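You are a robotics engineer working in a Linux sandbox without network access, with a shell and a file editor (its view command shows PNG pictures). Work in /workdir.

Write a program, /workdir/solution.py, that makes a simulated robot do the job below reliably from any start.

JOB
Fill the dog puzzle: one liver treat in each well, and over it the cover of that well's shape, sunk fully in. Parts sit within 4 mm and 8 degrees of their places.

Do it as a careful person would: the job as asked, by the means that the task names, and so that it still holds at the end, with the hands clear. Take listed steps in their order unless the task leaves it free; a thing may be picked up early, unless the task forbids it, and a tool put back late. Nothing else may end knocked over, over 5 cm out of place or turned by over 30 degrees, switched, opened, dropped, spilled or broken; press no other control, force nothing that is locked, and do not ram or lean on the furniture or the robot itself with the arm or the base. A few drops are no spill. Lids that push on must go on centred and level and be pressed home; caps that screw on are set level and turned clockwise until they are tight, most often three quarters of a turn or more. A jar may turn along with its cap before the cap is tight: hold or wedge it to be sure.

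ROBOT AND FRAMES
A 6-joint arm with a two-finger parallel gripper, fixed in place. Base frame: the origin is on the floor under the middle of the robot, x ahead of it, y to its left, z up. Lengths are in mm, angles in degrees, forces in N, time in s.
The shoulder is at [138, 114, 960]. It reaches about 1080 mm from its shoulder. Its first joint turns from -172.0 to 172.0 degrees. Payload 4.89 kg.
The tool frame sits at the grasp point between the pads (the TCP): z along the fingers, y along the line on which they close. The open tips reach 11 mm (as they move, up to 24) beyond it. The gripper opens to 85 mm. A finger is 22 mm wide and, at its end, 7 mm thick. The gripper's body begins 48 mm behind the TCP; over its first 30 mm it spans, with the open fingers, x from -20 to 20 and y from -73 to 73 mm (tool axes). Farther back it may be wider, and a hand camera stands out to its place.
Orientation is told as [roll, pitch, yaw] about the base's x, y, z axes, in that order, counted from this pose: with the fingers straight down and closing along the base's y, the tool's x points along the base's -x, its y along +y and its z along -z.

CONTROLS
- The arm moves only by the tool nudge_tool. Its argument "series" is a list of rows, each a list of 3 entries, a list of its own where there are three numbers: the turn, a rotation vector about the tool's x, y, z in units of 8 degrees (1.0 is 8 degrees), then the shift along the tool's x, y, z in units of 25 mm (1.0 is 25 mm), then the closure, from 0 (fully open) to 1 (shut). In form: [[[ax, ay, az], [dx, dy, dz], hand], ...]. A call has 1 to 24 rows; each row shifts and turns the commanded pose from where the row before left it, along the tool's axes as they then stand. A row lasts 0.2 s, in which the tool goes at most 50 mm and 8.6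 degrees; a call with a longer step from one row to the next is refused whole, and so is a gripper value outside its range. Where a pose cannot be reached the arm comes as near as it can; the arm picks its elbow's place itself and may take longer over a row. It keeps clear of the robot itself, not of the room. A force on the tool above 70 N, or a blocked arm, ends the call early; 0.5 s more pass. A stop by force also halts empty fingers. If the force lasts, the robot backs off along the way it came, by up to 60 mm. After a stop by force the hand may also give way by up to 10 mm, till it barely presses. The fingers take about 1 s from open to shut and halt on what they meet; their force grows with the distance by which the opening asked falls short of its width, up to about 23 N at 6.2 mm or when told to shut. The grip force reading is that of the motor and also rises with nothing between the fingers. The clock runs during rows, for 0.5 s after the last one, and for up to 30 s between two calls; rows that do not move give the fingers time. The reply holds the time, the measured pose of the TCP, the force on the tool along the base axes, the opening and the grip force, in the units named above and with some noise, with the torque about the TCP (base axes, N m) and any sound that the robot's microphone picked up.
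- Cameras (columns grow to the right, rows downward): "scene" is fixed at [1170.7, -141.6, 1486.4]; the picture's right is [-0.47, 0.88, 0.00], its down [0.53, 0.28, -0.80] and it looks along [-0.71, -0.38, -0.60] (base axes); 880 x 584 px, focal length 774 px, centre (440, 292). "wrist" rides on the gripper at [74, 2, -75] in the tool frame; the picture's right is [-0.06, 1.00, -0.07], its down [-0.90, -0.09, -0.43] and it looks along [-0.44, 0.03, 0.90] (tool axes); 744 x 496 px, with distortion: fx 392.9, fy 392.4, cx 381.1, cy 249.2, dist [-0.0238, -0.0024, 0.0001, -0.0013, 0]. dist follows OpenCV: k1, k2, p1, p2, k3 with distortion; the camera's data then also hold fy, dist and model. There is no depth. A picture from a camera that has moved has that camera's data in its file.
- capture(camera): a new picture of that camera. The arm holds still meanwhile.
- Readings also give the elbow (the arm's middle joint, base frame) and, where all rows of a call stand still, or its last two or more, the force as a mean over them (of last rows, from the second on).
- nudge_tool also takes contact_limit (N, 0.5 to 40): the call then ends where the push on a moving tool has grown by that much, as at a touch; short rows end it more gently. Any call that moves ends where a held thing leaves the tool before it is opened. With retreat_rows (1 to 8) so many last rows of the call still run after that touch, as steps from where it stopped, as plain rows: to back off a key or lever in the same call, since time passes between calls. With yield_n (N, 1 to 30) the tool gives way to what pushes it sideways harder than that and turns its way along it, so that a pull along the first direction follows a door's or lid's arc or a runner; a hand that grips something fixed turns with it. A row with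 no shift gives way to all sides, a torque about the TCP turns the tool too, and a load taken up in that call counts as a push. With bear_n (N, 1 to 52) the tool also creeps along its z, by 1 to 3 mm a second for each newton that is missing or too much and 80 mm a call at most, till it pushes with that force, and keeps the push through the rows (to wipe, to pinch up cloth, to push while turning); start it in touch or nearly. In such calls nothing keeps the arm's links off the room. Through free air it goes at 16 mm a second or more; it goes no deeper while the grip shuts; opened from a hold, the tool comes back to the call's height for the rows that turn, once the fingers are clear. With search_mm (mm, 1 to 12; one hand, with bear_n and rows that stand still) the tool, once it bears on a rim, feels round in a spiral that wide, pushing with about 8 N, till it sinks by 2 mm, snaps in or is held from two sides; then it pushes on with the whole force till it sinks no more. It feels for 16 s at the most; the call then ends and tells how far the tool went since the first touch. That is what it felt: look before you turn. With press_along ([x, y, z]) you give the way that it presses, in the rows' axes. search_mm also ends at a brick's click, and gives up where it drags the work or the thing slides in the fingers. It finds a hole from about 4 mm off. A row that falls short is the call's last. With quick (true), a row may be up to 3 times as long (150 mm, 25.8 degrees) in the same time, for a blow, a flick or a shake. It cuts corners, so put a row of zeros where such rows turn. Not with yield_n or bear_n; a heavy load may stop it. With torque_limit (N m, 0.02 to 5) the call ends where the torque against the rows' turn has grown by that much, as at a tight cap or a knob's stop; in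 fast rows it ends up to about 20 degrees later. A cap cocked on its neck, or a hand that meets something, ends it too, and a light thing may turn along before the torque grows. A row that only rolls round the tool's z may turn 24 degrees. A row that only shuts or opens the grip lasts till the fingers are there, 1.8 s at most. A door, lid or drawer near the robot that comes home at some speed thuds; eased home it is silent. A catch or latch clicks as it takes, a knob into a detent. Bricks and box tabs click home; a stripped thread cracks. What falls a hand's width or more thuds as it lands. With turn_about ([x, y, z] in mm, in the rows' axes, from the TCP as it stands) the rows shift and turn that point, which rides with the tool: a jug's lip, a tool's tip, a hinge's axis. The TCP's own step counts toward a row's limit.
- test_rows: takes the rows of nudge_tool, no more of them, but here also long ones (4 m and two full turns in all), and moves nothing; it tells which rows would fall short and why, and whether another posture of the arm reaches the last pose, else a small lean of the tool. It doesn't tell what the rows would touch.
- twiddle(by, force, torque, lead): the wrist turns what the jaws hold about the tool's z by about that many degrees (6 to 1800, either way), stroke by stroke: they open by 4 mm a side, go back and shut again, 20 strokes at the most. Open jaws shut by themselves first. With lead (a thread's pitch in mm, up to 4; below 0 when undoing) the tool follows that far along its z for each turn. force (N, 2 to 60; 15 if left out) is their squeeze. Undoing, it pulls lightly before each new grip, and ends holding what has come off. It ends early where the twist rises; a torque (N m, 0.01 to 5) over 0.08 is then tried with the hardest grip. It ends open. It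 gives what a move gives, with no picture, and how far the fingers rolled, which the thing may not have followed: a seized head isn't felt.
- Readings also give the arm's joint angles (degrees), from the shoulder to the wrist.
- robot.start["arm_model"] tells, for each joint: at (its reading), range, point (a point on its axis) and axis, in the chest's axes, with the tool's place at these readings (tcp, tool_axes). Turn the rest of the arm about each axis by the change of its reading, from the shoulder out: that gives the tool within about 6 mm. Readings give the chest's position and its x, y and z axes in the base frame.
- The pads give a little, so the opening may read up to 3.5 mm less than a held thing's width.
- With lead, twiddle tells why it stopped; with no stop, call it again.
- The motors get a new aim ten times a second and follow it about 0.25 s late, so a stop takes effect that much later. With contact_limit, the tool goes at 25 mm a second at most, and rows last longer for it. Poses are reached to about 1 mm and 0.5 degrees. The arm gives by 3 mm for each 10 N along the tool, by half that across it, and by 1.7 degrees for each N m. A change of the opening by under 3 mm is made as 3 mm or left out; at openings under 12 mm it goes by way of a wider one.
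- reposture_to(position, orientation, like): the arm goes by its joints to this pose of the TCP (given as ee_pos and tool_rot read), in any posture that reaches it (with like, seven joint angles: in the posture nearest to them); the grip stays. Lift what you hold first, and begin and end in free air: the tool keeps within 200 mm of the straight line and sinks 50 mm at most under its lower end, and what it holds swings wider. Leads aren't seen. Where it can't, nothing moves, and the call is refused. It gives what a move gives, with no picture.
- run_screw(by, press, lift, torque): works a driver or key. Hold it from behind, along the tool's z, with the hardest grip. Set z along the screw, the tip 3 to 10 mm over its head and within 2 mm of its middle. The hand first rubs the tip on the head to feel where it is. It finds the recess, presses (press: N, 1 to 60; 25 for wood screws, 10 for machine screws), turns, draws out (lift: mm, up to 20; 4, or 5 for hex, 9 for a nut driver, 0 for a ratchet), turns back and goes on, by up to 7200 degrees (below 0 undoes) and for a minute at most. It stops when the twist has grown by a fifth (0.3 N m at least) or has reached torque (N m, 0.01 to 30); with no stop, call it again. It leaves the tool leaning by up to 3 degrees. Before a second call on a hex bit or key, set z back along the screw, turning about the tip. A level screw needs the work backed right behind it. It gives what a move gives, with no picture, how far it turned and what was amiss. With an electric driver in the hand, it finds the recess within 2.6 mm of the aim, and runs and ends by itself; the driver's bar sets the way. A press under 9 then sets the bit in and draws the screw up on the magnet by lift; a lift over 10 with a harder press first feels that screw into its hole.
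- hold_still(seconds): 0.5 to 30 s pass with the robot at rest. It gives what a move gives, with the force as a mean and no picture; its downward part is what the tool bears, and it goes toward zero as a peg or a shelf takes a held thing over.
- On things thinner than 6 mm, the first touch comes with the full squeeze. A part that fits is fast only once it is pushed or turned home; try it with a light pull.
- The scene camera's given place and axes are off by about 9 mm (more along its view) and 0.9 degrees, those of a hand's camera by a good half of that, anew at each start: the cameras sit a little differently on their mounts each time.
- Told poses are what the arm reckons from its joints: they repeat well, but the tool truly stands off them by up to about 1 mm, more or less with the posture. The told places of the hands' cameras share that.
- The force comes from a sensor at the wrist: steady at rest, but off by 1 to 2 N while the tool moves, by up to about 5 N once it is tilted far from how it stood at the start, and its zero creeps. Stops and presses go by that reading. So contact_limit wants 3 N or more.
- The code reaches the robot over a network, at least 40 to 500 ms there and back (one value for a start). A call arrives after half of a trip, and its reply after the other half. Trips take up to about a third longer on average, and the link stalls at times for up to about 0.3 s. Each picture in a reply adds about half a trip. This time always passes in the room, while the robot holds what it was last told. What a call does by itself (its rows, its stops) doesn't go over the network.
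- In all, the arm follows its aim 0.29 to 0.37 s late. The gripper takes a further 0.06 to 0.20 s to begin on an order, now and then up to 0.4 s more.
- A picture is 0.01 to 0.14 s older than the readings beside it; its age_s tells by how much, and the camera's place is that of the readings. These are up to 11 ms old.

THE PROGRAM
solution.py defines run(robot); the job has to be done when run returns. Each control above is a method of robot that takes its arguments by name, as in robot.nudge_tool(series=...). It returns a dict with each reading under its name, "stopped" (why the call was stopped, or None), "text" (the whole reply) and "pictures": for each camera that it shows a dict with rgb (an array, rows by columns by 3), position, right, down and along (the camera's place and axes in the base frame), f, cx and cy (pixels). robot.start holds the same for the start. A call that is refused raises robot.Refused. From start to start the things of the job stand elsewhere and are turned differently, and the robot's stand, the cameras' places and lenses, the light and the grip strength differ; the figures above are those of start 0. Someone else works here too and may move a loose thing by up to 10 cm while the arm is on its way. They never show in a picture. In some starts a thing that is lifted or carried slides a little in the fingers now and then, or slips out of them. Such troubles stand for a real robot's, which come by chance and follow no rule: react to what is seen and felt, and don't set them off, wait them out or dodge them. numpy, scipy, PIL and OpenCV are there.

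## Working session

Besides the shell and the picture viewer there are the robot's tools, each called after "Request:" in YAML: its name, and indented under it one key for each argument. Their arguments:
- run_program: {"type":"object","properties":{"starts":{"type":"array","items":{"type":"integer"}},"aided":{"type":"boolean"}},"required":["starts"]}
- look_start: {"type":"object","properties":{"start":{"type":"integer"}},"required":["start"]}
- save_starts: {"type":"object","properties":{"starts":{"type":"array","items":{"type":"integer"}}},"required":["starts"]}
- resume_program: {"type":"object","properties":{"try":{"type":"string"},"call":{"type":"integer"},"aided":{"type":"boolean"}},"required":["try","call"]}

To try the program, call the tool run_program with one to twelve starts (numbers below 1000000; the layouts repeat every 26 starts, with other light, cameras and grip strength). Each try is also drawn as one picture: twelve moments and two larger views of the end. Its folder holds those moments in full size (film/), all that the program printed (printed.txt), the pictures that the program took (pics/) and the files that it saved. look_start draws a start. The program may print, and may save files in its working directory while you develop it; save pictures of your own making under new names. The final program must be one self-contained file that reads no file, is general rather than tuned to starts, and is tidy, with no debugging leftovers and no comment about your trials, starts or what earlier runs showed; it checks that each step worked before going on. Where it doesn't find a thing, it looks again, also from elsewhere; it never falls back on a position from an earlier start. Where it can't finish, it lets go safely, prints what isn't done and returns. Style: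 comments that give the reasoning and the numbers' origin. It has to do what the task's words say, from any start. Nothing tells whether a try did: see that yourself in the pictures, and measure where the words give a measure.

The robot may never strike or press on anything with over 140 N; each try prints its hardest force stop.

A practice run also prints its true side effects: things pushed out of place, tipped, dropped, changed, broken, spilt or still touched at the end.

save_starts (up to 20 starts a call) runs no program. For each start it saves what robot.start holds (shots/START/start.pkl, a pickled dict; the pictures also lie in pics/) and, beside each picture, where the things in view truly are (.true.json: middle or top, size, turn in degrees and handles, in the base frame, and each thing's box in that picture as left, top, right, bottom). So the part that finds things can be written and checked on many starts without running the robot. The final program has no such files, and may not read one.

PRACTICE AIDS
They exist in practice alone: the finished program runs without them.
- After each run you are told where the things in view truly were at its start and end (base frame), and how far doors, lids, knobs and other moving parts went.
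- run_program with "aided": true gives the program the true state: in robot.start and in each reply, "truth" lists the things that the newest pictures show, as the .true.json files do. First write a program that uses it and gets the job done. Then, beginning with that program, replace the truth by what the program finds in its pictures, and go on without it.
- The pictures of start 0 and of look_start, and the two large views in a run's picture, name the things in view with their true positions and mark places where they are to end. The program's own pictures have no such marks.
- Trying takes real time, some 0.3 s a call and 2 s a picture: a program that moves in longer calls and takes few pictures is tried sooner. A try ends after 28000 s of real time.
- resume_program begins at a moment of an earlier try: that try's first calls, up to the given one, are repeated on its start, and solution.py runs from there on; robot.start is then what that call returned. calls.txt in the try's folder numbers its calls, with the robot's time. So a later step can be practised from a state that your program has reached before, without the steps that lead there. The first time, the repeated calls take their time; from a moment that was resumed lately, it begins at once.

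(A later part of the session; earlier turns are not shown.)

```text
truly, at the end (base frame, mm): dog puzzle middle [594.0, -575.0, 788.0], turned -160.0 degrees; liver treat middle [796.0, -467.0, 779.0], turned 153.0 degrees; liver treat middle [525.0, -416.0, 767.0], turned 71.0 degrees; liver treat middle [613.0, -397.0, 767.0], turned 129.0 degrees; bone cover middle [288.0, -494.0, 782.0], turned -99.0 degrees; heart cover middle [715.0, -331.0, 774.0], turned -88.0 degrees; house cover middle [381.0, -669.0, 786.0], turned -112.0 degrees; round cover middle [824.0, -604.0, 786.0], turned 122.0 degrees; hexagon cover middle [758.0, -425.0, 786.0], turned -79.0 degrees; glass water bottle middle [967.0, -554.0, 922.0], turned -39.0 degrees; treat board middle [575.0, -542.0, 765.0], turned -168.0 degrees; wire bail middle [967.0, -554.0, 1078.0], turned to 0.0 degrees (shut 0.0, open 115.0); bottle stopper middle [967.0, -554.0, 1084.0], turned -39.0 degrees; beach stone middle [918.0, -786.0, 914.0], turned 12.0 degrees; beach stone middle [877.0, -826.0, 901.0], turned 126.0 degrees; glass globe vase middle [942.0, -804.0, 881.0], turned -35.0 degrees
truly, parts that move: wire bail turns from 0 (shut) to 115 (open) degrees: 0 at the start, 0 to 0 on the way, 0 at the end
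7.2  96.8 124.   89.9  26.1] None [0.7, -0.2, 0.0]
go [ 551. -431.  878.] [ 0.4 -0.3 -0.3] [0.  0.3 0.3] [-53.   29.5  92.9 122.3  90.2 -51.4] None [0.2, -0.2, -0.1]
go [ 471. -512.  890.] [-0.7  0.   0.1] [ 0.2 -0.3 -0.3] [-63.2  28.8  92.  120.8  89.6  25.9] None [0.7, 0.7, 0.3]
go [ 508. -503.  890.] [0.5 0.1 0.5] [-0.1  0.1  0.3] [-59.7  31.   88.4 119.4  90.1 -51.2] None [0.3, -0.1, 0.1]
go [ 550. -490.  890.] [-0.  -0.1 -0.6] [ 0.1 -0.1  0. ] [-56.2  33.3  84.7 117.9  89.8  26.5] None [-0.1, -0.1, -0.2]
go [ 586. -477.  890.] [-0.7  0.1  0.3] [-0.3  0.2  0.2] [-53.   35.3  81.2 116.6  90.3 -50.5] None [0.2, 0.6, -0.1]
go [ 606. -426.  878.] [ 0.5  0.1 -0.6] [-0.  -0.2 -0.4] [-49.1  34.1  85.5 119.8  89.8  27. ] None [0.4, -0.3, 0.2]
go [ 641. -409.  878.] [-0.  -0.6 -0.2] [0.2 0.  0.3] [-46.1  36.3  81.5 117.6  89.9 -50.7] None [-0.2, -0.1, -0.1]
go [ 404. -460.  878.] [-0.3  1.3  0.9] [ 0.   0.1 -0.4] [-66.7  20.2 107.3 127.4  90.1  24.2] None [0.5, 0.2, -0.1]
go [ 442. -452.  878.] [-0.1  0.2  0.2] [-0.3  0.3  0.4] [-62.8  22.3 104.3 126.7  90.3 -52.6] None [-0.1, 0.0, -0.3]
go [ 268. -516.  893.] [ 0.4 -0.1 -1.7] [ 0.2 -0.6 -0.3] [-82.2  17.1 109.4 126.4  89.4  23.3] None [0.5, 0.1, -0.2]
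go [ 306. -518.  893.] [-0.2  0.1 -0.2] [-0.1  0.4  0.2] [-78.   19.  106.5 125.4  90.3 -53. ] None [0.3, 0.1, 0.1]
go [ 713. -361.  885.] [0.8 0.3 0.5] [0.1 0.3 0. ] [-39.2  40.4  73.  113.2  90.1  27.6] None [0.6, 0.4, -0.4]
go [ 744. -338.  885.] [-0.3 -0.3  0.2] [-0.1 -0.1 -0.2] [-36.5  42.5  69.5 112.2  90.  -49.5] None [-0.1, -0.2, -0.1]
go [ 361. -691.  897.] [ 0.1 -1.4 -1.9] [-0.3 -0.2  0.2] [-76.8  40.8  70.9 112.1  89.8  27.4] None [1.0, 0.5, -0.2]
go [ 400. -692.  897.] [0.2 0.6 0.4] [ 0.3  0.1 -0.1] [-73.9  43.2  66.3 109.2  90.  -49.4] None [-0.1, -0.2, -0.3]
go [ 366. -585.  897.] [ 0.3 -0.6  0.2] [-0.1 -0.1 -0. ] [-74.1  28.9  90.7 119.7  89.9  25.8] None [0.9, -0.2, -0.2]
go [ 404. -583.  897.] [0.4 0.1 0.1] [0.2 0.2 0.2] [-70.8  31.   87.1 118.   90.1 -50.9] None [0.0, 0.2, 0.0]
go [ 828. -574.  896.] [-0.5 -0.8  1.1] [ 0.1 -0.1 -0.2] [-45.3  69.4  21.2 105.5  88.2 -96.5] None [0.6, -0.6, -0.1]
go [ 809. -560.  891.] [ 0.4 -0.5  0. ] [-0.1  0.   0.2] [ -45.4   65.4   29.1  106.5   88.6 -157.1] None [0.9, -0.7, 0.4]
go [ 753. -455.  897.] [ 0.1  0.4 -0.4] [ 0.1 -0.3 -0.1] [-42.6  52.   50.4 102.5  89.7  28.8] None [0.9, 0.0, -0.4]
go [ 786. -435.  897.] [-0.  -0.2 -0.3] [-0.   0.1  0. ] [-40.   55.2  44.2  99.4  90.1 -48.7] None [-0.1, 0.3, -0.3]

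start 4: the program ran to its end; ended at 122 s after 70 calls; force stops 0; side effects: none; picture: runs/005_start4/film.png
truly, at the start (base frame, mm): dog puzzle middle [401.0, -790.0, 790.0], turned 176.0 degrees; liver treat middle [628.0, -794.0, 781.0], turned -54.0 degrees; liver treat middle [480.0, -626.0, 781.0], turned -10.0 degrees; liver treat middle [461.0, -674.0, 781.0], turned 89.0 degrees; liver treat middle [324.0, -609.0, 781.0], turned -65.0 degrees; liver treat middle [269.0, -573.0, 769.0], turned 169.0 degrees; liver treat middle [415.0, -623.0, 781.0], turned -15.0 degrees; bone cover middle [206.0, -585.0, 788.0], turned 18.0 degrees; heart cover middle [211.0, -702.0, 788.0], turned 35.0 degrees; house cover middle [166.0, -795.0, 788.0], turned 165.0 degrees; square cover middle [624.0, -733.0, 788.0], turned -86.0 degrees; round cover middle [620.0, -866.0, 788.0], turned -149.0 degrees; hexagon cover middle [608.0, -586.0, 776.0], turned 26.0 degrees; cup of rice middle [-179.0, -755.0, 786.0], turned -58.0 degrees; cream jug middle [-236.0, -883.0, 833.0], turned 146.0 degrees; orange half middle [-35.0, -754.0, 788.0], turned -141.0 degrees
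truly, at the end (base frame, mm): dog puzzle middle [401.0, -790.0, 790.0], turned 176.0 degrees; liver treat middle [628.0, -794.0, 781.0], turned -54.0 degrees; liver treat middle [461.0, -674.0, 781.0], turned 89.0 degrees; heart cover middle [211.0, -702.0, 788.0], turned 35.0 degrees; house cover middle [166.0, -795.0, 788.0], turned 165.0 degrees; square cover middle [624.0, -733.0, 788.0], turned -86.0 degrees; round cover middle [620.0, -866.0, 788.0], turned -149.0 degrees; hexagon cover middle [608.0, -586.0, 776.0], turned 26.0 degrees; treat board middle [398.0, -745.0, 766.0], turned 171.0 degrees; glass water bottle middle [777.0, -887.0, 920.0], turned -72.0 degrees; wire bail middle [777.0, -887.0, 1074.0], turned to 0.0 degrees (shut 0.0, open 115.0); bottle stopper middle [777.0, -887.0, 1080.0], turned -72.0 degrees
truly, parts that move: wire bail turns from 0 (shut) to 115 (open) degrees: 0 at the start, 0 to 0 on the way, 0 at the end
  90.1  28.4] None [-0.2, 0.0, -0.1]
go [ 490. -642.  892.] [ 0.  -0.5  0.8] [ 0.1 -0.  -0.2] [-66.2  43.5  66.4 109.8  90.  -49.9] None [-0.4, 0.4, -0.2]
go [ 447. -686.  892.] [-0.3 -0.  -0.5] [-0.  -0.1  0. ] [-70.4  45.6  62.9 108.6  89.9  28.8] None [0.3, 0.6, 0.3]
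go [ 470. -690.  892.] [ 0.3 -0.2  0.2] [ 0.1  0.1 -0.1] [-68.9  48.1  58.2 106.   90.  -49.6] None [-0.8, -0.1, -0.3]
go [ 308. -619.  892.] [-0.8 -0.6  0.2] [-0.3 -0.2 -0. ] [-79.9  29.9  90.  120.2  89.8  26.8] None [0.1, -0.2, 0.5]
go [ 331. -626.  892.] [ 0.3  0.5 -0.3] [0.1 0.2 0.4] [-77.8  31.9  86.5 118.3  90.2 -51.6] None [-0.6, 0.2, -0.3]
go [ 253. -582.  880.] [ 0.5 -0.2 -0.1] [-0.1 -0.3  0.1] [-84.3  24.5 100.5 125.2  89.8  25.6] None [-0.2, 0.0, 0.0]
go [ 275. -590.  880.] [-0.7  0.1  0.2] [ 0.1  0.2 -0. ] [-82.3  26.4  97.5 123.8  90.1 -52.3] None [-0.7, -0.2, 0.0]
go [ 401. -634.  892.] [-0.2  0.3 -0.7] [ 0.1  0.1 -0.2] [-72.5  36.6  78.7 115.2  90.1  28. ] None [-0.1, 0.1, -0.4]
go [ 424. -639.  892.] [ 0.5 -0.1  0.5] [0.1 0.2 0.2] [-70.8  38.6  75.1 113.6  90.1 -50.7] None [-0.5, -0.2, -0.1]
go [ 189. -592.  899.] [ 0.   0.3 -0.8] [-0.3 -0.3 -0.1] [-90.6  22.2 100.8 123.3  89.6  25.5] None [0.0, 0.0, -0.8]
go [ 210. -603.  899.] [ 0.6 -0.1  0.1] [ 0.   0.  -0.2] [-88.4  24.2  97.6 121.8  90.  -52.2] None [-0.9, 0.4, -0.2]
go [ 194. -709.  899.] [ 0.3  0.2 -0.7] [0.4 0.1 0.1] [-89.9  36.5  77.8 113.9  90.1  27.8] None [0.0, 0.5, 0.1]
go [ 214. -720.  899.] [-0.2  0.3 -0.3] [-0.1  0.1  0.5] [-88.4  38.2  74.9 113.2  90.  -51. ] None [-0.9, 0.5, 0.0]
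go [ 148. -800.  899.] [-0.8  0.3  0.6] [ 0.1  0.1 -0.2] [-93.3  47.9  57.4 105.3  90.1  29.3] None [0.0, 0.1, -0.3]
go [ 168. -813.  899.] [ 0.8  0.  -0.4] [-0.1 -0.  -0.2] [-91.8  50.4  52.9 103.4  90.  -49.2] None [-0.8, 0.3, 0.3]
go [ 604. -737.  899.] [-0.6  1.   0.5] [-0.   0.1  0.1] [-62.2  66.1  24.3  96.3  89.   30.2] None [-0.4, -0.2, 0.1]
go [ 624. -734.  901.] [-0.2 -0.5  0.7] [-0.2 -0.1  0.2] [-61.2  65.4  26.3 100.9  88.7 -48.8] None [-0.2, 0.1, 0.2]
go [ 610. -825.  892.] [-0.1 -0.1 -0.7] [-0.   0.  -0.2] [-64.9  68.2  30.  124.9  86.5 -96.8] None [-0.3, 0.0, -0.2]
go [ 607. -814.  887.] [-0.4 -0.1  0.4] [ 0.  -0.2  0.2] [ -64.8   67.4   30.8  122.    86.6 -157.1] None [-0.4, -0.5, 0.5]
go [ 597. -600.  887.] [ 0.6  0.6 -0.3] [-0.2  0.2 -0.1] [-57.6  48.6  58.2 106.8  90.3  29.4] None [-0.5, -0.4, -0.4]
go [ 620. -600.  887.] [-0.   0.2 -0.1] [0.1 0.2 0.2] [-56.3  51.1  53.3 104.2  90.  -49.6] None [-0.4, 0.1, 0.0]

start 5: the program ran to its end; ended at 102 s after 69 calls; force stops 0; side effects: none; picture: runs/005_start5/film.png
truly, at the start (base frame, mm): dog puzzle middle [328.0, -823.0, 786.0], turned 167.0 degrees; liver treat middle [462.0, -691.0, 766.0], turned 101.0 degrees; liver treat middle [346.0, -671.0, 766.0], turned 7.0 degrees; liver treat middle [387.0, -722.0, 778.0], turned -111.0 degrees; liver treat middle [234.0, -686.0, 778.0], turned 134.0 degrees; liver treat middle [205.0, -741.0, 778.0], turned -138.0 degrees; liver treat middle [256.0, -635.0, 766.0], turned -59.0 degrees; bone cover middle [137.0, -661.0, 785.0], turned -21.0 degrees; heart cover middle [88.0, -750.0, 785.0], turned -102.0 degrees; house cover middle [75.0, -898.0, 780.0], turned -53.0 degrees; square cover middle [527.0, -940.0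, 785.0], turned -28.0 degrees; round cover middle [566.0, -787.0, 785.0], turned 71.0 degrees; hexagon cover middle [594.0, -697.0, 772.0], turned 91.0 degrees; orange half middle [-59.0, -712.0, 784.0], turned -147.0 degrees; fruit plate middle [-56.0, -750.0, 768.0], turned -147.0 degrees; orange half middle [-23.0, -767.0, 784.0], turned -146.0 degrees
truly, at the end (base frame, mm): dog puzzle middle [328.0, -823.0, 786.0], turned 167.0 degrees; liver treat middle [462.0, -691.0, 766.0], turned 101.0 degrees; liver treat middle [346.0, -671.0, 766.0], turned 7.0 degrees; liver treat middle [234.0, -686.0, 778.0], turned 134.0 degrees; liver treat middle [256.0, -635.0, 766.0], turned -59.0 degrees; bone cover middle [137.0, -661.0, 785.0], turned -21.0 degrees; house cover middle [75.0, -898.0, 780.0], turned -53.0 degrees; square cover middle [527.0, -940.0, 785.0], turned -28.0 degrees; round cover middle [566.0, -787.0, 785.0], turned 71.0 degrees; hexagon cover middle [594.0, -697.0, 772.0], turned 91.0 degrees; glass water bottle middle [701.0, -967.0, 904.0], turned -46.0 degrees; treat board middle [334.0, -805.0, 764.0], turned 169.0 degrees; wire bail middle [701.0, -967.0, 1044.0], turned to 0.0 degrees (shut 0.0, open 115.0); bottle stopper middle [701.0, -967.0, 1050.0], turned -46.0 degrees; glass globe vase middle [582.0, -1113.0, 878.0], turned -132.0 degrees
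truly, parts that move: wire bail turns from 0 (shut) to 115 (open) degrees: 0 at the start, 0 to 0 on the way, 0 at the end
1  29.6] None [-0.2, -0.2, 0.2]
go [ 365. -667.  876.] [-0.3  0.   0. ] [ 0.2 -0.1  0.3] [-76.   39.2  76.7 115.8  89.9 -49.4] None [-0.4, -0.5, 0.2]
go [ 395. -740.  888.] [ 0.1 -0.1  0.6] [-0.   0.2 -0.4] [-75.1  49.6  56.  105.5  90.2  30.9] None [0.4, 0.2, -0.5]
go [ 406. -717.  888.] [ 0.  -0.  -0.7] [-0.1 -0.   0.1] [-73.9  47.1  60.8 108.   90.  -48.4] None [-0.3, 0.1, -0.1]
go [ 239. -705.  888.] [-0.4 -0.5 -0.4] [0.  0.  0.1] [-86.4  37.8  77.3 115.   90.   29.3] None [0.0, 0.1, -0.2]
go [ 253. -685.  888.] [-0.   0.1  1.3] [-0.1 -0.   0.2] [-85.1  35.6  80.9 116.6  89.9 -49.6] None [-0.6, -0.1, -0.4]
go [ 209. -760.  888.] [-1.1  0.4 -0.8] [ 0.3 -0.1 -0.1] [-89.   44.1  66.2 110.   90.   30. ] None [-0.4, -0.2, -0.3]
go [ 224. -741.  888.] [ 0.9 -0.4 -0.3] [-0.1  0.1 -0.1] [-87.6  41.9  70.2 112.2  90.  -48.6] None [-0.3, 0.1, 0.0]
go [ 262. -654.  876.] [-0.6  0.7 -0.2] [-0.3  0.1  0.2] [-84.2  32.9  87.6 120.9  90.1  28.4] None [0.0, 0.0, -0.1]
go [ 275. -633.  876.] [ 0.5 -0.3  0.6] [-0.1 -0.1 -0.3] [-82.7  31.3  90.2 121.5  89.9 -49.7] None [-0.5, 0.1, -0.2]
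go [ 139. -680.  895.] [-0.5 -0.3 -0.7] [ 0.1 -0.3  0.2] [-94.8  32.1  85.8 117.7  89.7  28.4] None [0.0, 0.1, -0.1]
go [ 156. -662.  895.] [ 0.8 -0.4  1.2] [-0.1  0.1  0.1] [-93.1  30.   88.9 119.1  90.1 -49.8] None [-0.6, -0.3, -0.3]
go [  89. -769.  895.] [-0.4  0.2 -0.9] [ 0.5  0.3 -0. ] [-97.8  43.3  66.5 109.3  90.3  30. ] None [-0.6, 0.4, 0.0]
go [ 107. -753.  895.] [-0.1  0.2  0.1] [-0.3 -0.1  0.3] [-96.7  40.7  71.1 112.   89.8 -49.1] None [-0.2, 0.0, -0.2]
go [  75. -906.  891.] [-0.5 -0.4 -0.2] [-0.  -0.  -0.5] [-97.8  63.5  30.6 100.1  89.1  31.7] None [-0.3, 0.0, 0.1]
go [  94. -895.  890.] [-0.5  0.2 -0.3] [0.2 0.1 0.4] [-96.5  64.1  28.7  95.6  89.7 -47.9] None [-0.1, 0.2, -0.1]
go [ 515. -883.  880.] [ 0.5 -1.3  0.2] [ 0.  -0.1 -0.2] [-71.2  72.   22.5 118.2  86.9 -96.7] None [0.1, 0.0, 0.6]
go [ 496. -886.  878.] [-0.5 -1.   1.2] [-0.2 -0.2  0.2] [ -72.6   69.5   27.8  121.4   86.2 -158.3] None [0.4, 0.2, 0.5]
go [ 566. -759.  893.] [ 0.7  0.1 -0.7] [-0.1  0.3 -0.3] [-64.9  65.2  27.1  98.2  89.6 -97.3] None [-0.1, 0.4, 0.0]
go [ 547. -763.  892.] [ 0.3  0.  -0.1] [0.2 0.  0.2] [ -66.2   63.3   30.7   99.7   89.  -159.1] None [0.1, -0.2, 0.2]
go [ 606. -713.  882.] [0.5 0.4 0.5] [-0.1  0.   0. ] [-61.1  68.4  20.4  88.9  90.   31.4] None [-0.2, 0.3, -0.5]
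go [ 611. -688.  882.] [-0.1 -1.2  0.1] [ 0.1 -0.  -0.1] [-60.1  63.7  29.7  93.4  89.9 -47.5] None [-0.2, 0.0, -0.3]

start 6: the program ran to its end; ended at 117 s after 70 calls; force stops 0; side effects: none; picture: runs/005_start6/film.png
truly, at the start (base frame, mm): dog puzzle middle [537.0, -650.0, 785.0], turned -162.0 degrees; liver treat middle [651.0, -484.0, 775.0], turned 61.0 degrees; liver treat middle [347.0, -662.0, 775.0], turned 177.0 degrees; liver treat middle [527.0, -469.0, 763.0], turned -122.0 degrees; liver treat middle [543.0, -533.0, 775.0], turned -149.0 degrees; liver treat middle [392.0, -493.0, 763.0], turned -179.0 degrees; liver treat middle [542.0, -492.0, 775.0], turned 126.0 degrees; bone cover middle [300.0, -490.0, 776.0], turned 175.0 degrees; heart cover middle [787.0, -574.0, 783.0], turned 146.0 degrees; house cover middle [323.0, -715.0, 783.0], turned 34.0 degrees; square cover middle [815.0, -657.0, 779.0], turned 133.0 degrees; round cover middle [280.0, -655.0, 777.0], turned 161.0 degrees; hexagon cover middle [738.0, -444.0, 779.0], turned 81.0 degrees; orange half middle [160.0, -684.0, 780.0], turned -57.0 degrees; treat board middle [546.0, -617.0, 761.0], turned -172.0 degrees; fruit plate middle [143.0, -717.0, 765.0], turned -58.0 degrees
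truly, at the end (base frame, mm): dog puzzle middle [537.0, -650.0, 785.0], turned -162.0 degrees; liver treat middle [651.0, -484.0, 775.0], turned 61.0 degrees; liver treat middle [527.0, -469.0, 763.0], turned -122.0 degrees; liver treat middle [392.0, -493.0, 763.0], turned -179.0 degrees; liver treat middle [542.0, -492.0, 775.0], turned 126.0 degrees; bone cover middle [300.0, -490.0, 776.0], turned 175.0 degrees; heart cover middle [787.0, -574.0, 783.0], turned 146.0 degrees; square cover middle [815.0, -657.0, 779.0], turned 133.0 degrees; hexagon cover middle [738.0, -444.0, 779.0], turned 81.0 degrees; glass water bottle middle [935.0, -635.0, 906.0], turned -41.0 degrees; treat board middle [546.0, -617.0, 761.0], turned -172.0 degrees; wire bail middle [935.0, -635.0, 1051.0], turned to 0.0 degrees (shut 0.0, open 115.0); bottle stopper middle [935.0, -635.0, 1057.0], turned -41.0 degrees
truly, parts that move: wire bail turns from 0 (shut) to 115 (open) degrees: 0 at the start, 0 to 0 on the way, 0 at the end
  0.2] [-77.4  40.2  73.7 114.   89.9  29. ] None [0.3, 0.0, 0.3]
go [ 372. -662.  884.] [-0.  -0.1 -0.9] [-0.1 -0.2 -0.2] [-75.4  38.6  76.7 115.3  89.8 -48.6] None [-0.6, -0.2, 0.6]
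go [ 540. -491.  872.] [ 0.7  0.4 -0.1] [0.1 0.1 0.2] [-56.8  33.8  86.7 120.3  90.1  28.1] None [-0.4, -0.4, 0.8]
go [ 551. -460.  872.] [-0.4  0.1 -0.8] [ 0.   0.2 -0.3] [-54.6  32.1  89.6 121.7  90.2 -49.2] None [-0.6, -0.7, 0.8]
go [ 555. -555.  884.] [-0.3  0.4  0.1] [0.1 0.2 0.3] [-58.6  40.1  73.8 113.7  90.1  28.9] None [-0.2, -0.1, 0.1]
go [ 567. -525.  884.] [ 0.8 -0.5  0.1] [-0.3 -0.5 -0.4] [-56.7  38.2  77.3 116.   89.7 -48.4] None [-0.2, 0.0, 0.6]
go [ 400. -517.  872.] [-0.2 -0.5  0.5] [ 0.   0.3 -0. ] [-69.1  25.9  99.5 125.3  90.2  27. ] None [0.1, -0.1, 0.6]
go [ 417. -489.  872.] [0.4 0.  0.4] [ 0.1 -0.2  0.4] [-66.7  24.3 102.2 126.4  89.7 -51. ] None [-0.6, 0.2, 0.2]
go [ 555. -514.  884.] [-0.2  0.2 -1.3] [-0.   0.3 -0.1] [-56.9  36.3  80.6 116.7  90.2  28.8] None [-0.7, 0.1, 0.7]
go [ 566. -483.  884.] [ 0.2 -0.1  0.7] [ 0.1 -0.1  0. ] [-54.8  34.5  83.5 117.9  89.9 -49.2] None [-0.4, 0.1, 0.2]
go [ 305. -515.  885.] [-0.3 -0.2 -1. ] [-0.2 -0.   0. ] [-78.2  19.2 107.7 127.2  90.   25.7] None [-0.2, 0.2, -0.3]
go [ 325. -489.  885.] [0.2 0.2 0.5] [ 0.   0.  -0.2] [-75.4  17.6 109.7 127.3  90.  -51.3] None [-0.7, -0.2, 0.8]
go [ 789. -583.  895.] [-0.4  0.3  0.2] [0.1 0.  0.2] [-47.3  68.1  21.8  98.8  88.5  30.8] None [-0.4, 0.8, 0.6]
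go [ 796. -552.  892.] [-0.2 -0.4  0.8] [ 0.1 -0.3 -0. ] [-45.7  63.9  30.5 103.5  88.6 -47.2] None [0.2, 0.1, -0.1]
go [ 326. -740.  892.] [0.8 2.4 1.1] [ 0.1  0.4 -0.1] [-79.9  45.2  63.1 108.2  90.4  30. ] None [0.0, 0.3, 0.1]
go [ 348. -717.  892.] [-0.8 -0.5  0.2] [-0.3 -0.2 -0.1] [-78.2  43.4  66.8 110.5  89.9 -48.3] None [-0.4, 0.5, 0.7]
go [ 801. -614.  882.] [-0.6  0.5 -0.4] [0.3 0.  0.2] [-48.2  70.7  20.8 106.2  87.9 -97.1] None [-0.4, 1.5, 0.0]
go [ 777. -621.  878.] [0.8 0.4 0.5] [-0.1  0.  -0.2] [ -49.5   66.3   30.1  111.4   87.9 -158. ] None [0.0, 0.9, 0.2]
go [ 282. -680.  886.] [ 0.  -0.4  0. ] [ 0.1 -0.  -0.1] [-82.8  36.4  80.  116.3  89.9  28.7] None [0.4, 0.1, 0.2]
go [ 305. -658.  886.] [-0.1  0.5 -0.5] [0. 0. 0.] [-80.6  34.6  83.1 117.6  90.  -49.1] None [-0.2, -0.3, 0.3]
go [ 755. -463.  888.] [0.7 0.4 1.4] [ 0.   0.  -0.1] [-42.9  53.3  48.8 102.1  90.   30.5] None [-0.6, -0.5, 0.4]
go [ 759. -430.  888.] [-0.8 -0.2 -0.3] [ 0.  -0.1  0. ] [-41.1  50.9  53.5 104.5  89.9 -47.9] None [0.0, 0.3, 0.4]

start 7: the program ran to its end; ended at 116 s after 70 calls; force stops 0; side effects: none; picture: runs/005_start7/film.png
truly, at the start (base frame, mm): dog puzzle middle [565.0, -552.0, 788.0], turned -174.0 degrees; liver treat middle [805.0, -513.0, 780.0], turned 95.0 degrees; liver treat middle [434.0, -461.0, 780.0], turned 22.0 degrees; liver treat middle [553.0, -419.0, 780.0], turned -97.0 degrees; liver treat middle [494.0, -396.0, 767.0], turned 176.0 degrees; liver treat middle [386.0, -606.0, 780.0], turned -95.0 degrees; liver treat middle [334.0, -574.0, 780.0], turned 160.0 degrees; bone cover middle [368.0, -405.0, 782.0], turned 150.0 degrees; heart cover middle [796.0, -434.0, 786.0], turned 20.0 degrees; house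 cover middle [478.0, -713.0, 774.0], turned -118.0 degrees; square cover middle [782.0, -655.0, 786.0], turned -74.0 degrees; round cover middle [396.0, -537.0, 786.0], turned -158.0 degrees; hexagon cover middle [766.0, -346.0, 774.0], turned 85.0 degrees; treat board middle [576.0, -540.0, 766.0], turned -178.0 degrees
truly, at the end (base frame, mm): dog puzzle middle [565.0, -552.0, 788.0], turned -174.0 degrees; liver treat middle [805.0, -513.0, 780.0], turned 95.0 degrees; liver treat middle [494.0, -396.0, 767.0], turned 176.0 degrees; bone cover middle [368.0, -405.0, 782.0], turned 150.0 degrees; heart cover middle [796.0, -434.0, 786.0], turned 20.0 degrees; house cover middle [478.0, -713.0, 774.0], turned -118.0 degrees; square cover middle [782.0, -655.0, 786.0], turned -74.0 degrees; hexagon cover middle [766.0, -346.0, 774.0], turned 85.0 degrees; treat board middle [576.0, -540.0, 766.0], turned -178.0 degrees; glass water bottle middle [983.0, -636.0, 914.0], turned -53.0 degrees; wire bail middle [983.0, -636.0, 1062.0], turned to 0.0 degrees (shut 0.0, open 115.0); bottle stopper middle [983.0, -636.0, 1068.0], turned -53.0 degrees
truly, parts that move: wire bail turns from 0 (shut) to 115 (open) degrees: 0 at the start, 0 to 0 on the way, 0 at the end
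2.  102.3 124.4  90.3  25.9] None [0.4, -0.8, -0.1]
go [ 445. -471.  891.] [-0.2  0.   0.3] [-0.2  0.   0.2] [-63.4  23.2 100.6 123.9  90.1 -52.7] None [-0.2, -0.4, 0.0]
go [ 547. -433.  891.] [ 0.6 -0.1  0.9] [ 0.3  0.1 -0.3] [-53.5  28.4  92.2 120.3  89.9  27.1] None [0.2, -0.1, 0.1]
go [ 566. -427.  891.] [-0.2  0.3  0.6] [-0.1 -0.1  0.3] [-51.8  29.4  90.7 120.2  90.  -51.8] None [0.2, -0.2, 0.3]
go [ 488. -410.  878.] [-0.1  0.1 -0.6] [-0.1 -0.3 -0.3] [-57.   22.3 104.3 126.8  89.8  25.7] None [-0.1, 0.1, 0.3]
go [ 507. -405.  878.] [-0.6 -0.4 -0.1] [0.3 0.1 0.1] [-55.1  23.6 102.1 125.5  89.9 -52.8] None [-0.2, 0.0, -0.4]
go [ 376. -617.  891.] [-0.3  0.5  0.8] [ 0.1 -0.1 -0.1] [-74.1  33.1  84.5 117.6  89.9  27.7] None [0.6, -0.2, 0.0]
go [ 395. -618.  891.] [ 0.   0.3 -0.2] [-0.2  0.1  0. ] [-72.5  34.4  82.6 117.2  90.1 -50.8] None [0.2, 0.0, -0.2]
go [ 323. -585.  891.] [ 0.2  0.  -0.4] [-0.1  0.2 -0.1] [-77.7  27.1  94.6 121.7  90.2  26.9] None [0.3, -0.7, 0.0]
go [ 343. -587.  891.] [0.5 0.3 1. ] [0.2 0.  0.2] [-76.1  28.2  92.5 120.5  90.  -51.8] None [0.1, 0.5, 0.3]
go [ 359. -418.  893.] [ 0.   0.1 -0.5] [-0.3 -0.2 -0.2] [-69.5  11.7 116.4 128.4  90.   23.4] None [0.4, -0.1, 0.0]
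go [ 379. -416.  893.] [-0.5  0.4 -0.6] [ 0.2 -0.   0.4] [-67.4  13.  114.6 127.5  89.8 -55.2] None [0.3, -0.6, 0.6]
go [ 793. -449.  897.] [-0.1 -1.8 -0.5] [-0.3  0.2 -0.5] [-40.5  58.   38.8  96.9  90.4  30.5] None [0.7, -0.1, 0.6]
go [ 810. -440.  897.] [ 0.1  0.2 -0.4] [ 0.2 -0.2  0.2] [-39.3  60.1  34.7  94.7  89.7 -49.1] None [0.5, 0.4, -0.2]
go [ 468. -725.  885.] [ 0.4 -1.2  0.6] [ 0.1 -0.2  0. ] [-70.   53.1  49.9 102.9  89.8  29.6] None [0.3, -0.1, 0.0]
go [ 488. -725.  885.] [-0.2  0.3 -0.7] [0.  0.1 0.1] [-68.6  54.7  46.9 101.5  90.  -49.1] None [0.2, -0.1, 0.1]
go [ 775. -631.  895.] [ 0.3  0.7 -0.7] [-0.2  0.2  0. ] [-49.9  67.6  25.3 107.8  88.3 -97.5] None [-0.5, -0.5, 1.0]
go [ 769. -625.  893.] [-0.8 -0.7 -0.2] [ 0.3 -0.1  0.2] [ -50.1   68.3   22.7  102.7   88.  -157.8] None [0.1, 0.3, 0.2]
go [ 386. -549.  897.] [ 0.1 -0.5  0.1] [ 0.2 -0.1 -0.1] [-71.5  26.4  94.5 120.7  89.8  26.6] None [0.2, -0.3, 0.0]
go [ 406. -549.  897.] [0.6 0.2 0.3] [0.2 0.3 0.3] [-69.6  27.6  92.5 119.9  90.2 -51.9] None [0.7, 0.2, -0.6]
go [ 764. -361.  885.] [ 0.2 -0.6 -0.5] [-0.3  0.2 -0. ] [-36.8  46.7  61.9 108.6  90.4  29.2] None [0.1, -0.2, -0.1]
go [ 781. -351.  885.] [-0.4 -0.4 -0.2] [-0.2 -0.1 -0.2] [-35.6  47.9  59.7 107.8  90.  -49.3] None [-0.1, -0.2, 0.2]

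start 8: the program ran to its end; ended at 112 s after 71 calls; force stops 0; side effects: none; picture: runs/005_start8/film.png
truly, at the start (base frame, mm): dog puzzle middle [455.0, -706.0, 791.0], turned 168.0 degrees; liver treat middle [639.0, -539.0, 770.0], turned -30.0 degrees; liver treat middle [442.0, -510.0, 770.0], turned -134.0 degrees; liver treat middle [440.0, -574.0, 782.0], turned 81.0 degrees; liver treat middle [395.0, -507.0, 770.0], turned -158.0 degrees; liver treat middle [349.0, -497.0, 770.0], turned 152.0 degrees; liver treat middle [555.0, -529.0, 770.0], turned -91.0 degrees; bone cover middle [288.0, -556.0, 790.0], turned 165.0 degrees; heart cover middle [709.0, -695.0, 790.0], turned -5.0 degrees; house cover middle [225.0, -738.0, 790.0], turned 79.0 degrees; square cover middle [659.0, -751.0, 790.0], turned -142.0 degrees; round cover middle [265.0, -614.0, 790.0], turned 86.0 degrees; hexagon cover middle [722.0, -591.0, 790.0], turned -175.0 degrees; treat board middle [486.0, -668.0, 768.0], turned 170.0 degrees
truly, at the end (base frame, mm): dog puzzle middle [455.0, -706.0, 791.0], turned 168.0 degrees; liver treat middle [639.0, -539.0, 770.0], turned -30.0 degrees; liver treat middle [442.0, -510.0, 770.0], turned -134.0 degrees; liver treat middle [440.0, -574.0, 782.0], turned 81.0 degrees; liver treat middle [395.0, -507.0, 770.0], turned -158.0 degrees; liver treat middle [349.0, -497.0, 770.0], turned 152.0 degrees; liver treat middle [555.0, -529.0, 770.0], turned -91.0 degrees; bone cover middle [288.0, -556.0, 790.0], turned 165.0 degrees; heart cover middle [709.0, -695.0, 790.0], turned -5.0 degrees; square cover middle [659.0, -751.0, 790.0], turned -142.0 degrees; hexagon cover middle [722.0, -591.0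, 790.0], turned -175.0 degrees; glass water bottle middle [815.0, -821.0, 921.0], turned -90.0 degrees; treat board middle [486.0, -668.0, 768.0], turned 170.0 degrees; wire bail middle [815.0, -821.0, 1074.0], turned to 0.0 degrees (shut 0.0, open 115.0); bottle stopper middle [815.0, -821.0, 1080.0], turned -90.0 degrees
truly, parts that move: wire bail turns from 0 (shut) to 115 (open) degrees: 0 at the start, 0 to 0 on the way, 0 at the end
3  95.8 123.3  90.   27.1] None [-0.1, 0.5, -0.1]
go [ 447. -517.  882.] [-0.2 -0.2 -0.5] [0.2 0.3 0.3] [-65.1  28.4  94.  122.2  90.2 -52.2] None [-0.2, 0.3, 0.0]
go [ 434. -580.  894.] [ 0.3 -0.2  0.5] [ 0.2 -0.  -0.1] [-68.4  32.7  84.8 117.3  89.9  28.1] None [0.1, 0.9, 0.2]
go [ 445. -581.  894.] [ 0.2  0.6 -0.1] [ 0.1 -0.1  0.2] [-67.6  33.5  83.6 117.1  89.8 -51.3] None [-0.5, 0.0, 0.0]
go [ 389. -513.  882.] [0.7 0.  0.2] [-0.4 -0.3 -0.5] [-70.   23.8 101.2 125.5  89.9  27.1] None [0.0, 0.4, 0.6]
go [ 400. -514.  882.] [-0.3 -0.  -0.9] [ 0.1 -0.   0.4] [-69.2  24.9  99.7 124.4  89.9 -53. ] None [-0.3, 0.4, 0.1]
go [ 342. -502.  882.] [-0.3 -0.1  0.5] [ 0.1  0.2 -0.3] [-74.1  20.2 106.5 126.5  90.1  26. ] None [0.0, 0.2, 0.1]
go [ 353. -504.  882.] [-0.2 -0.1  0.5] [-0.1  0.3  0.2] [-73.   21.  105.3 126.3  90.3 -53.4] None [-0.5, 0.3, 0.3]
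go [ 550. -536.  882.] [0.5 0.3 0.4] [ 0.  -0.1 -0.2] [-58.2  37.8  78.1 115.9  89.9  28.9] None [-0.3, 0.6, -0.4]
go [ 561. -535.  882.] [-0.1 -0.2 -0.2] [0.2 0.1 0.5] [-57.5  38.9  76.3 114.9  89.9 -51. ] None [-0.7, 0.2, -0.2]
go [ 281. -560.  902.] [-0.9  2.4 -0.7] [ 0.  -0.3 -0.4] [-81.5  21.4 101.5 122.9  89.7  26.6] None [0.6, -0.1, 0.0]
go [ 291. -564.  902.] [ 0.2 -0.3 -0.8] [0.  0.2 0. ] [-80.3  22.6  99.6 122.2  90.2 -52.6] None [-0.2, 0.1, 0.2]
go [ 702. -678.  901.] [0.7 1.  1.9] [-0.1 -0.1  0.2] [-55.2  64.3  29.6 105.9  88.2 -98.2] None [-0.7, 0.5, -0.2]
go [ 701. -675.  900.] [-0.5 -0.7 -0.5] [-0.2  0.1 -0. ] [ -55.1   67.2   23.1   99.3   88.9 -158. ] None [0.0, 0.1, -0.3]
go [ 217. -741.  902.] [ 0.6 -0.1 -0.3] [ 0.  0. -0.] [-88.2  41.   69.5 110.4  90.   29.3] None [0.2, 0.3, -0.3]
go [ 227. -746.  902.] [ 0.4  0.4 -0. ] [0.1 0.1 0.2] [-87.5  41.9  67.8 109.6  90.  -50.2] None [-0.5, 0.2, -0.2]
go [ 653. -733.  901.] [-0.3 -0.8  1.2] [-0.2 -0.  -0.1] [-59.7  67.4  23.3 102.8  88.4 -98. ] None [-0.4, 0.2, -0.9]
go [ 649. -726.  899.] [-0.5 -0.8 -0.4] [-0.  -0.  -0.2] [ -59.7   65.    28.6  105.5   88.3 -157.8] None [-0.5, 0.2, -0.9]
go [ 257. -618.  902.] [ 0.8  0.3 -0.3] [-0.1 -0.1  0.1] [-84.2  27.1  92.6 119.9  89.9  27.2] None [-0.4, 0.0, 0.1]
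go [ 268. -622.  902.] [-0.7  0.   1.1] [ 0.1 -0.1  0.1] [-83.4  28.   91.  118.9  89.9 -52.1] None [-0.7, 1.1, -0.2]
go [ 717. -598.  902.] [ 0.7 -1.6 -0.7] [ 0.1  0.  -0.3] [-51.   66.2  22.1  88.2  89.9  31.1] None [-0.5, 0.7, 0.4]
go [ 724. -593.  902.] [-1.  -0.4  0.7] [ 0.  -0.1  0.2] [-50.7  61.9  31.1  96.1  89.4 -49.1] None [-0.2, 0.6, -0.7]

start 9: the program ran to its end; ended at 139 s after 71 calls; force stops 0; side effects: none; picture: runs/005_start9/film.png
truly, at the start (base frame, mm): dog puzzle middle [602.0, -616.0, 796.0], turned 174.0 degrees; liver treat middle [811.0, -537.0, 788.0], turned -180.0 degrees; liver treat middle [852.0, -639.0, 788.0], turned 71.0 degrees; liver treat middle [344.0, -582.0, 776.0], turned -46.0 degrees; liver treat middle [339.0, -629.0, 776.0], turned 120.0 degrees; liver treat middle [386.0, -637.0, 788.0], turned 169.0 degrees; liver treat middle [516.0, -467.0, 788.0], turned -142.0 degrees; bone cover middle [425.0, -417.0, 782.0], turned 154.0 degrees; heart cover middle [893.0, -527.0, 782.0], turned -53.0 degrees; house cover middle [418.0, -698.0, 795.0], turned -125.0 degrees; square cover middle [441.0, -572.0, 795.0], turned -141.0 degrees; round cover middle [844.0, -705.0, 795.0], turned 141.0 degrees; hexagon cover middle [732.0, -422.0, 782.0], turned -151.0 degrees; orange half middle [179.0, -627.0, 794.0], turned -104.0 degrees; orange half middle [242.0, -643.0, 794.0], turned -103.0 degrees; fruit plate middle [206.0, -653.0, 778.0], turned -104.0 degrees
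truly, at the end (base frame, mm): dog puzzle middle [602.0, -616.0, 796.0], turned 174.0 degrees; liver treat middle [811.0, -537.0, 788.0], turned -180.0 degrees; liver treat middle [852.0, -639.0, 788.0], turned 71.0 degrees; liver treat middle [344.0, -582.0, 776.0], turned -46.0 degrees; liver treat middle [339.0, -629.0, 776.0], turned 120.0 degrees; liver treat middle [386.0, -637.0, 788.0], turned 169.0 degrees; liver treat middle [516.0, -467.0, 788.0], turned -142.0 degrees; bone cover middle [425.0, -417.0, 782.0], turned 154.0 degrees; heart cover middle [893.0, -527.0, 782.0], turned -53.0 degrees; house cover middle [418.0, -698.0, 795.0], turned -125.0 degrees; square cover middle [441.0, -572.0, 795.0], turned -141.0 degrees; round cover middle [844.0, -705.0, 795.0], turned 141.0 degrees; hexagon cover middle [732.0, -422.0, 782.0], turned -151.0 degrees; treat board middle [618.0, -589.0, 774.0], turned -179.0 degrees; glass water bottle middle [959.0, -693.0, 915.0], turned -27.0 degrees; wire bail middle [959.0, -693.0, 1055.0], turned to 0.0 degrees (shut 0.0, open 115.0)
truly, parts that move: wire bail turns from 0 (shut) to 115 (open) degrees: 0 at the start, 0 to 0 on the way, 0 at the end
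97.6] None [-0.2, -0.6, -0.9]
go [ 830. -609.  888.] [ 0.9  0.4 -0.9] [-0.1  0.   0. ] [ -46.8   70.4   23.3  114.6   87.3 -157.5] None [-0.1, -0.9, -1.2]
go [ 335. -582.  883.] [-0.8  0.   0.1] [ 0.  -0.2  0.2] [-76.9  27.9  94.6 122.5  89.7  26.9] None [-0.2, -0.3, -0.2]
go [ 343. -591.  883.] [-0.4 -0.3 -0.1] [-0.  -0.1 -0.1] [-76.3  29.3  92.4 121.7  89.9 -52.2] None [-0.2, 0.1, -0.1]
go [ 330. -629.  883.] [ 0.4 -0.1  0. ] [0.  0.  0.2] [-78.1  32.8  86.7 119.4  89.9  27.8] None [0.3, 0.2, -0.2]
go [ 337. -638.  883.] [-0.   0.3  0.5] [ 0.1  0.2 -0. ] [-77.5  34.1  84.3 118.3  90.2 -51.4] None [0.0, -0.3, -0.1]
go [ 377. -638.  895.] [-0.2 -0.  -0.1] [ 0.1 -0.1  0.1] [-74.5  35.3  80.4 115.7  89.9  28.4] None [-0.6, 0.3, -0.3]
go [ 385. -646.  895.] [ 0.1 -0.   0.4] [-0.2  0.1 -0.2] [-73.9  36.7  78.  114.8  90.1 -50.9] None [-0.6, 0.6, -0.5]
go [ 507. -470.  895.] [ 0.4  0.9 -0.6] [-0.2 -0.   0.1] [-58.3  27.7  93.1 120.9  90.1  27.4] None [0.1, -0.2, -0.1]
go [ 518. -476.  895.] [-0.5 -0.3  0.5] [0.1 0.3 0.2] [-57.8  29.2  90.4 119.3  90.1 -52.3] None [0.1, 0.1, -0.4]
go [ 416. -420.  889.] [ 0.   0.4 -1. ] [-0.2 -0.4 -0.4] [-63.9  16.5 110.9 127.8  89.7  25.3] None [0.1, -0.1, -0.1]
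go [ 426. -426.  889.] [ 0.5 -0.8  1. ] [0.  0.1 0.1] [-63.1  18.  108.3 126.3  90.1 -54.4] None [0.0, 0.0, 0.1]
go [ 874. -512.  886.] [ 0.3  1.3 -0.9] [0.1 0.2 0. ] [-40.8  67.1  28.8 113.4  87.4 -98.1] None [0.0, 0.2, -1.1]
go [ 876. -506.  886.] [ 0.  -0.2 -0.2] [0.2 0.  0.2] [ -40.4   70.1   21.6  106.4   87.8 -157.9] None [-0.2, 0.0, -0.7]
go [ 409. -699.  902.] [0.2 0.5 0.2] [-0.   0.4 -0.1] [-73.2  44.2  63.7 107.8  90.4  29.7] None [-0.1, 0.7, 0.3]
go [ 417. -707.  902.] [-0.5 -0.5  0.8] [-0.1  0.2  0. ] [-72.9  45.9  60.7 106.6  90.2 -50.1] None [-0.6, 0.3, -0.1]
go [ 432. -574.  902.] [ 0.   0.4 -0.1] [-0.  -0.2  0.1] [-68.4  31.3  85.9 117.4  89.8  27.8] None [-0.2, 0.0, 0.0]
go [ 441. -581.  902.] [ 0.3 -0.  -0.5] [0.2 0.  0.1] [-67.9  33.   83.2 116.   89.9 -51.7] None [-0.3, -0.1, 0.0]
go [ 812. -673.  892.] [-0.3 -1.3  1.1] [-0.4  0.1 -0.3] [-50.4  70.9  25.9 126.8  86.2 -97.3] None [-0.9, -0.5, -1.6]
go [ 812. -664.  889.] [-0.1 -0.6  0.4] [ 0.1 -0.3  0.3] [ -50.3   69.2   29.8  128.9   85.3 -157.3] None [-0.7, -0.9, -1.5]
go [ 724. -427.  889.] [1.2 1.1 0.3] [-0.1 -0.  -0.2] [-42.4  46.2  62.2 108.4  90.   29.9] None [-0.3, -0.1, -0.2]
go [ 736. -431.  889.] [-0.7  0.1 -0.4] [ 0.   0.  -0.1] [-42.1  47.8  59.3 107.1  89.9 -49.9] None [-0.5, 0.3, -0.3]

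start 10: the program ran to its end; ended at 122 s after 70 calls; force stops 0; side effects: none; picture: runs/005_start10/film.png
truly, at the start (base frame, mm): dog puzzle middle [589.0, -512.0, 779.0], turned 177.0 degrees; liver treat middle [847.0, -333.0, 759.0], turned 133.0 degrees; liver treat middle [630.0, -380.0, 771.0], turned 180.0 degrees; liver treat middle [611.0, -408.0, 771.0], turned 79.0 degrees; liver treat middle [558.0, -387.0, 771.0], turned -2.0 degrees; liver treat middle [508.0, -357.0, 759.0], turned 169.0 degrees; liver treat middle [477.0, -406.0, 771.0], turned -106.0 degrees; bone cover middle [383.0, -445.0, 777.0], turned 170.0 degrees; heart cover middle [826.0, -457.0, 777.0], turned 103.0 degrees; house cover middle [416.0, -606.0, 777.0], turned -176.0 degrees; square cover middle [866.0, -564.0, 772.0], turned 146.0 degrees; round cover middle [431.0, -511.0, 777.0], turned -98.0 degrees; hexagon cover middle [710.0, -313.0, 772.0], turned 91.0 degrees
truly, at the end (base frame, mm): dog puzzle middle [589.0, -512.0, 779.0], turned 177.0 degrees; liver treat middle [847.0, -333.0, 759.0], turned 133.0 degrees; liver treat middle [630.0, -380.0, 771.0], turned 180.0 degrees; liver treat middle [558.0, -387.0, 771.0], turned -2.0 degrees; liver treat middle [508.0, -357.0, 759.0], turned 169.0 degrees; liver treat middle [477.0, -406.0, 771.0], turned -106.0 degrees; bone cover middle [383.0, -445.0, 777.0], turned 170.0 degrees; heart cover middle [826.0, -457.0, 777.0], turned 103.0 degrees; house cover middle [416.0, -606.0, 777.0], turned -176.0 degrees; square cover middle [866.0, -564.0, 772.0], turned 146.0 degrees; round cover middle [431.0, -511.0, 777.0], turned -98.0 degrees; hexagon cover middle [710.0,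 -313.0, 772.0], turned 91.0 degrees; treat board middle [599.0, -492.0, 757.0], turned -166.0 degrees; glass water bottle middle [986.0, -484.0, 907.0], turned -57.0 degrees
32.8  87.9 120.9  90.1  28.4] None [0.7, 0.4, 0.0]
go [ 630. -384.  876.] [-0.   0.1 -0.2] [0.2 0.  0.2] [-45.3  33.6  86.4 119.9  89.8 -51.8] None [0.6, 0.0, -0.3]
go [ 607. -408.  876.] [-0.  -0.2 -0.6] [-0.1 -0.2 -0.3] [-48.1  32.9  87.7 120.9  90.   28.7] None [0.8, 0.8, 0.2]
go [ 611. -412.  876.] [ 0.5 -0.6  0.3] [0.1 0.2 0.1] [-48.   33.8  86.  119.6  90.1 -51.6] None [0.1, 0.0, -0.6]
go [ 554. -387.  876.] [-0.4  0.9 -0.6] [-0.1  0.2 -0. ] [-50.4  26.5  98.1 124.6  90.2  27.6] None [1.0, -0.3, -0.8]
go [ 558. -391.  876.] [-0.2 -0.3  0.5] [ 0.  -0.2  0.2] [-50.5  27.1  97.  124.3  89.9 -52.8] None [0.2, -0.2, -0.3]
go [ 504. -357.  864.] [ 0.5  0.2 -0.3] [-0.1 -0.2 -0.1] [-52.5  21.  108.9 130.1  89.9  26.3] None [0.9, -0.7, -0.3]
go [ 508. -361.  864.] [-0.  -0.1 -0.6] [ 0.2  0.2 -0.1] [-52.4  21.8 107.6 129.2  90.1 -53.7] None [0.7, 0.3, -0.6]
go [ 473. -406.  876.] [-0.1 -0.5  0.2] [ 0.  -0.2 -0.1] [-58.   21.  106.7 127.7  89.8  26.3] None [0.6, 0.1, -0.3]
go [ 476. -410.  876.] [-0.   1.1  0. ] [0.  0.  0.2] [-57.8  21.6 105.7 127.3  90.  -53.8] None [0.7, 0.4, -0.3]
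go [ 379. -444.  882.] [ 0.  -0.8  0.2] [-0.1  0.2 -0.3] [-68.5  16.8 111.5 128.3  90.2  25.8] None [0.3, -0.4, -1.1]
go [ 381. -449.  882.] [-0.1  0.5  0.2] [0.1 0.1 0.3] [-68.4  17.4 110.6 127.9  90.1 -54.8] None [0.4, 0.0, -0.5]
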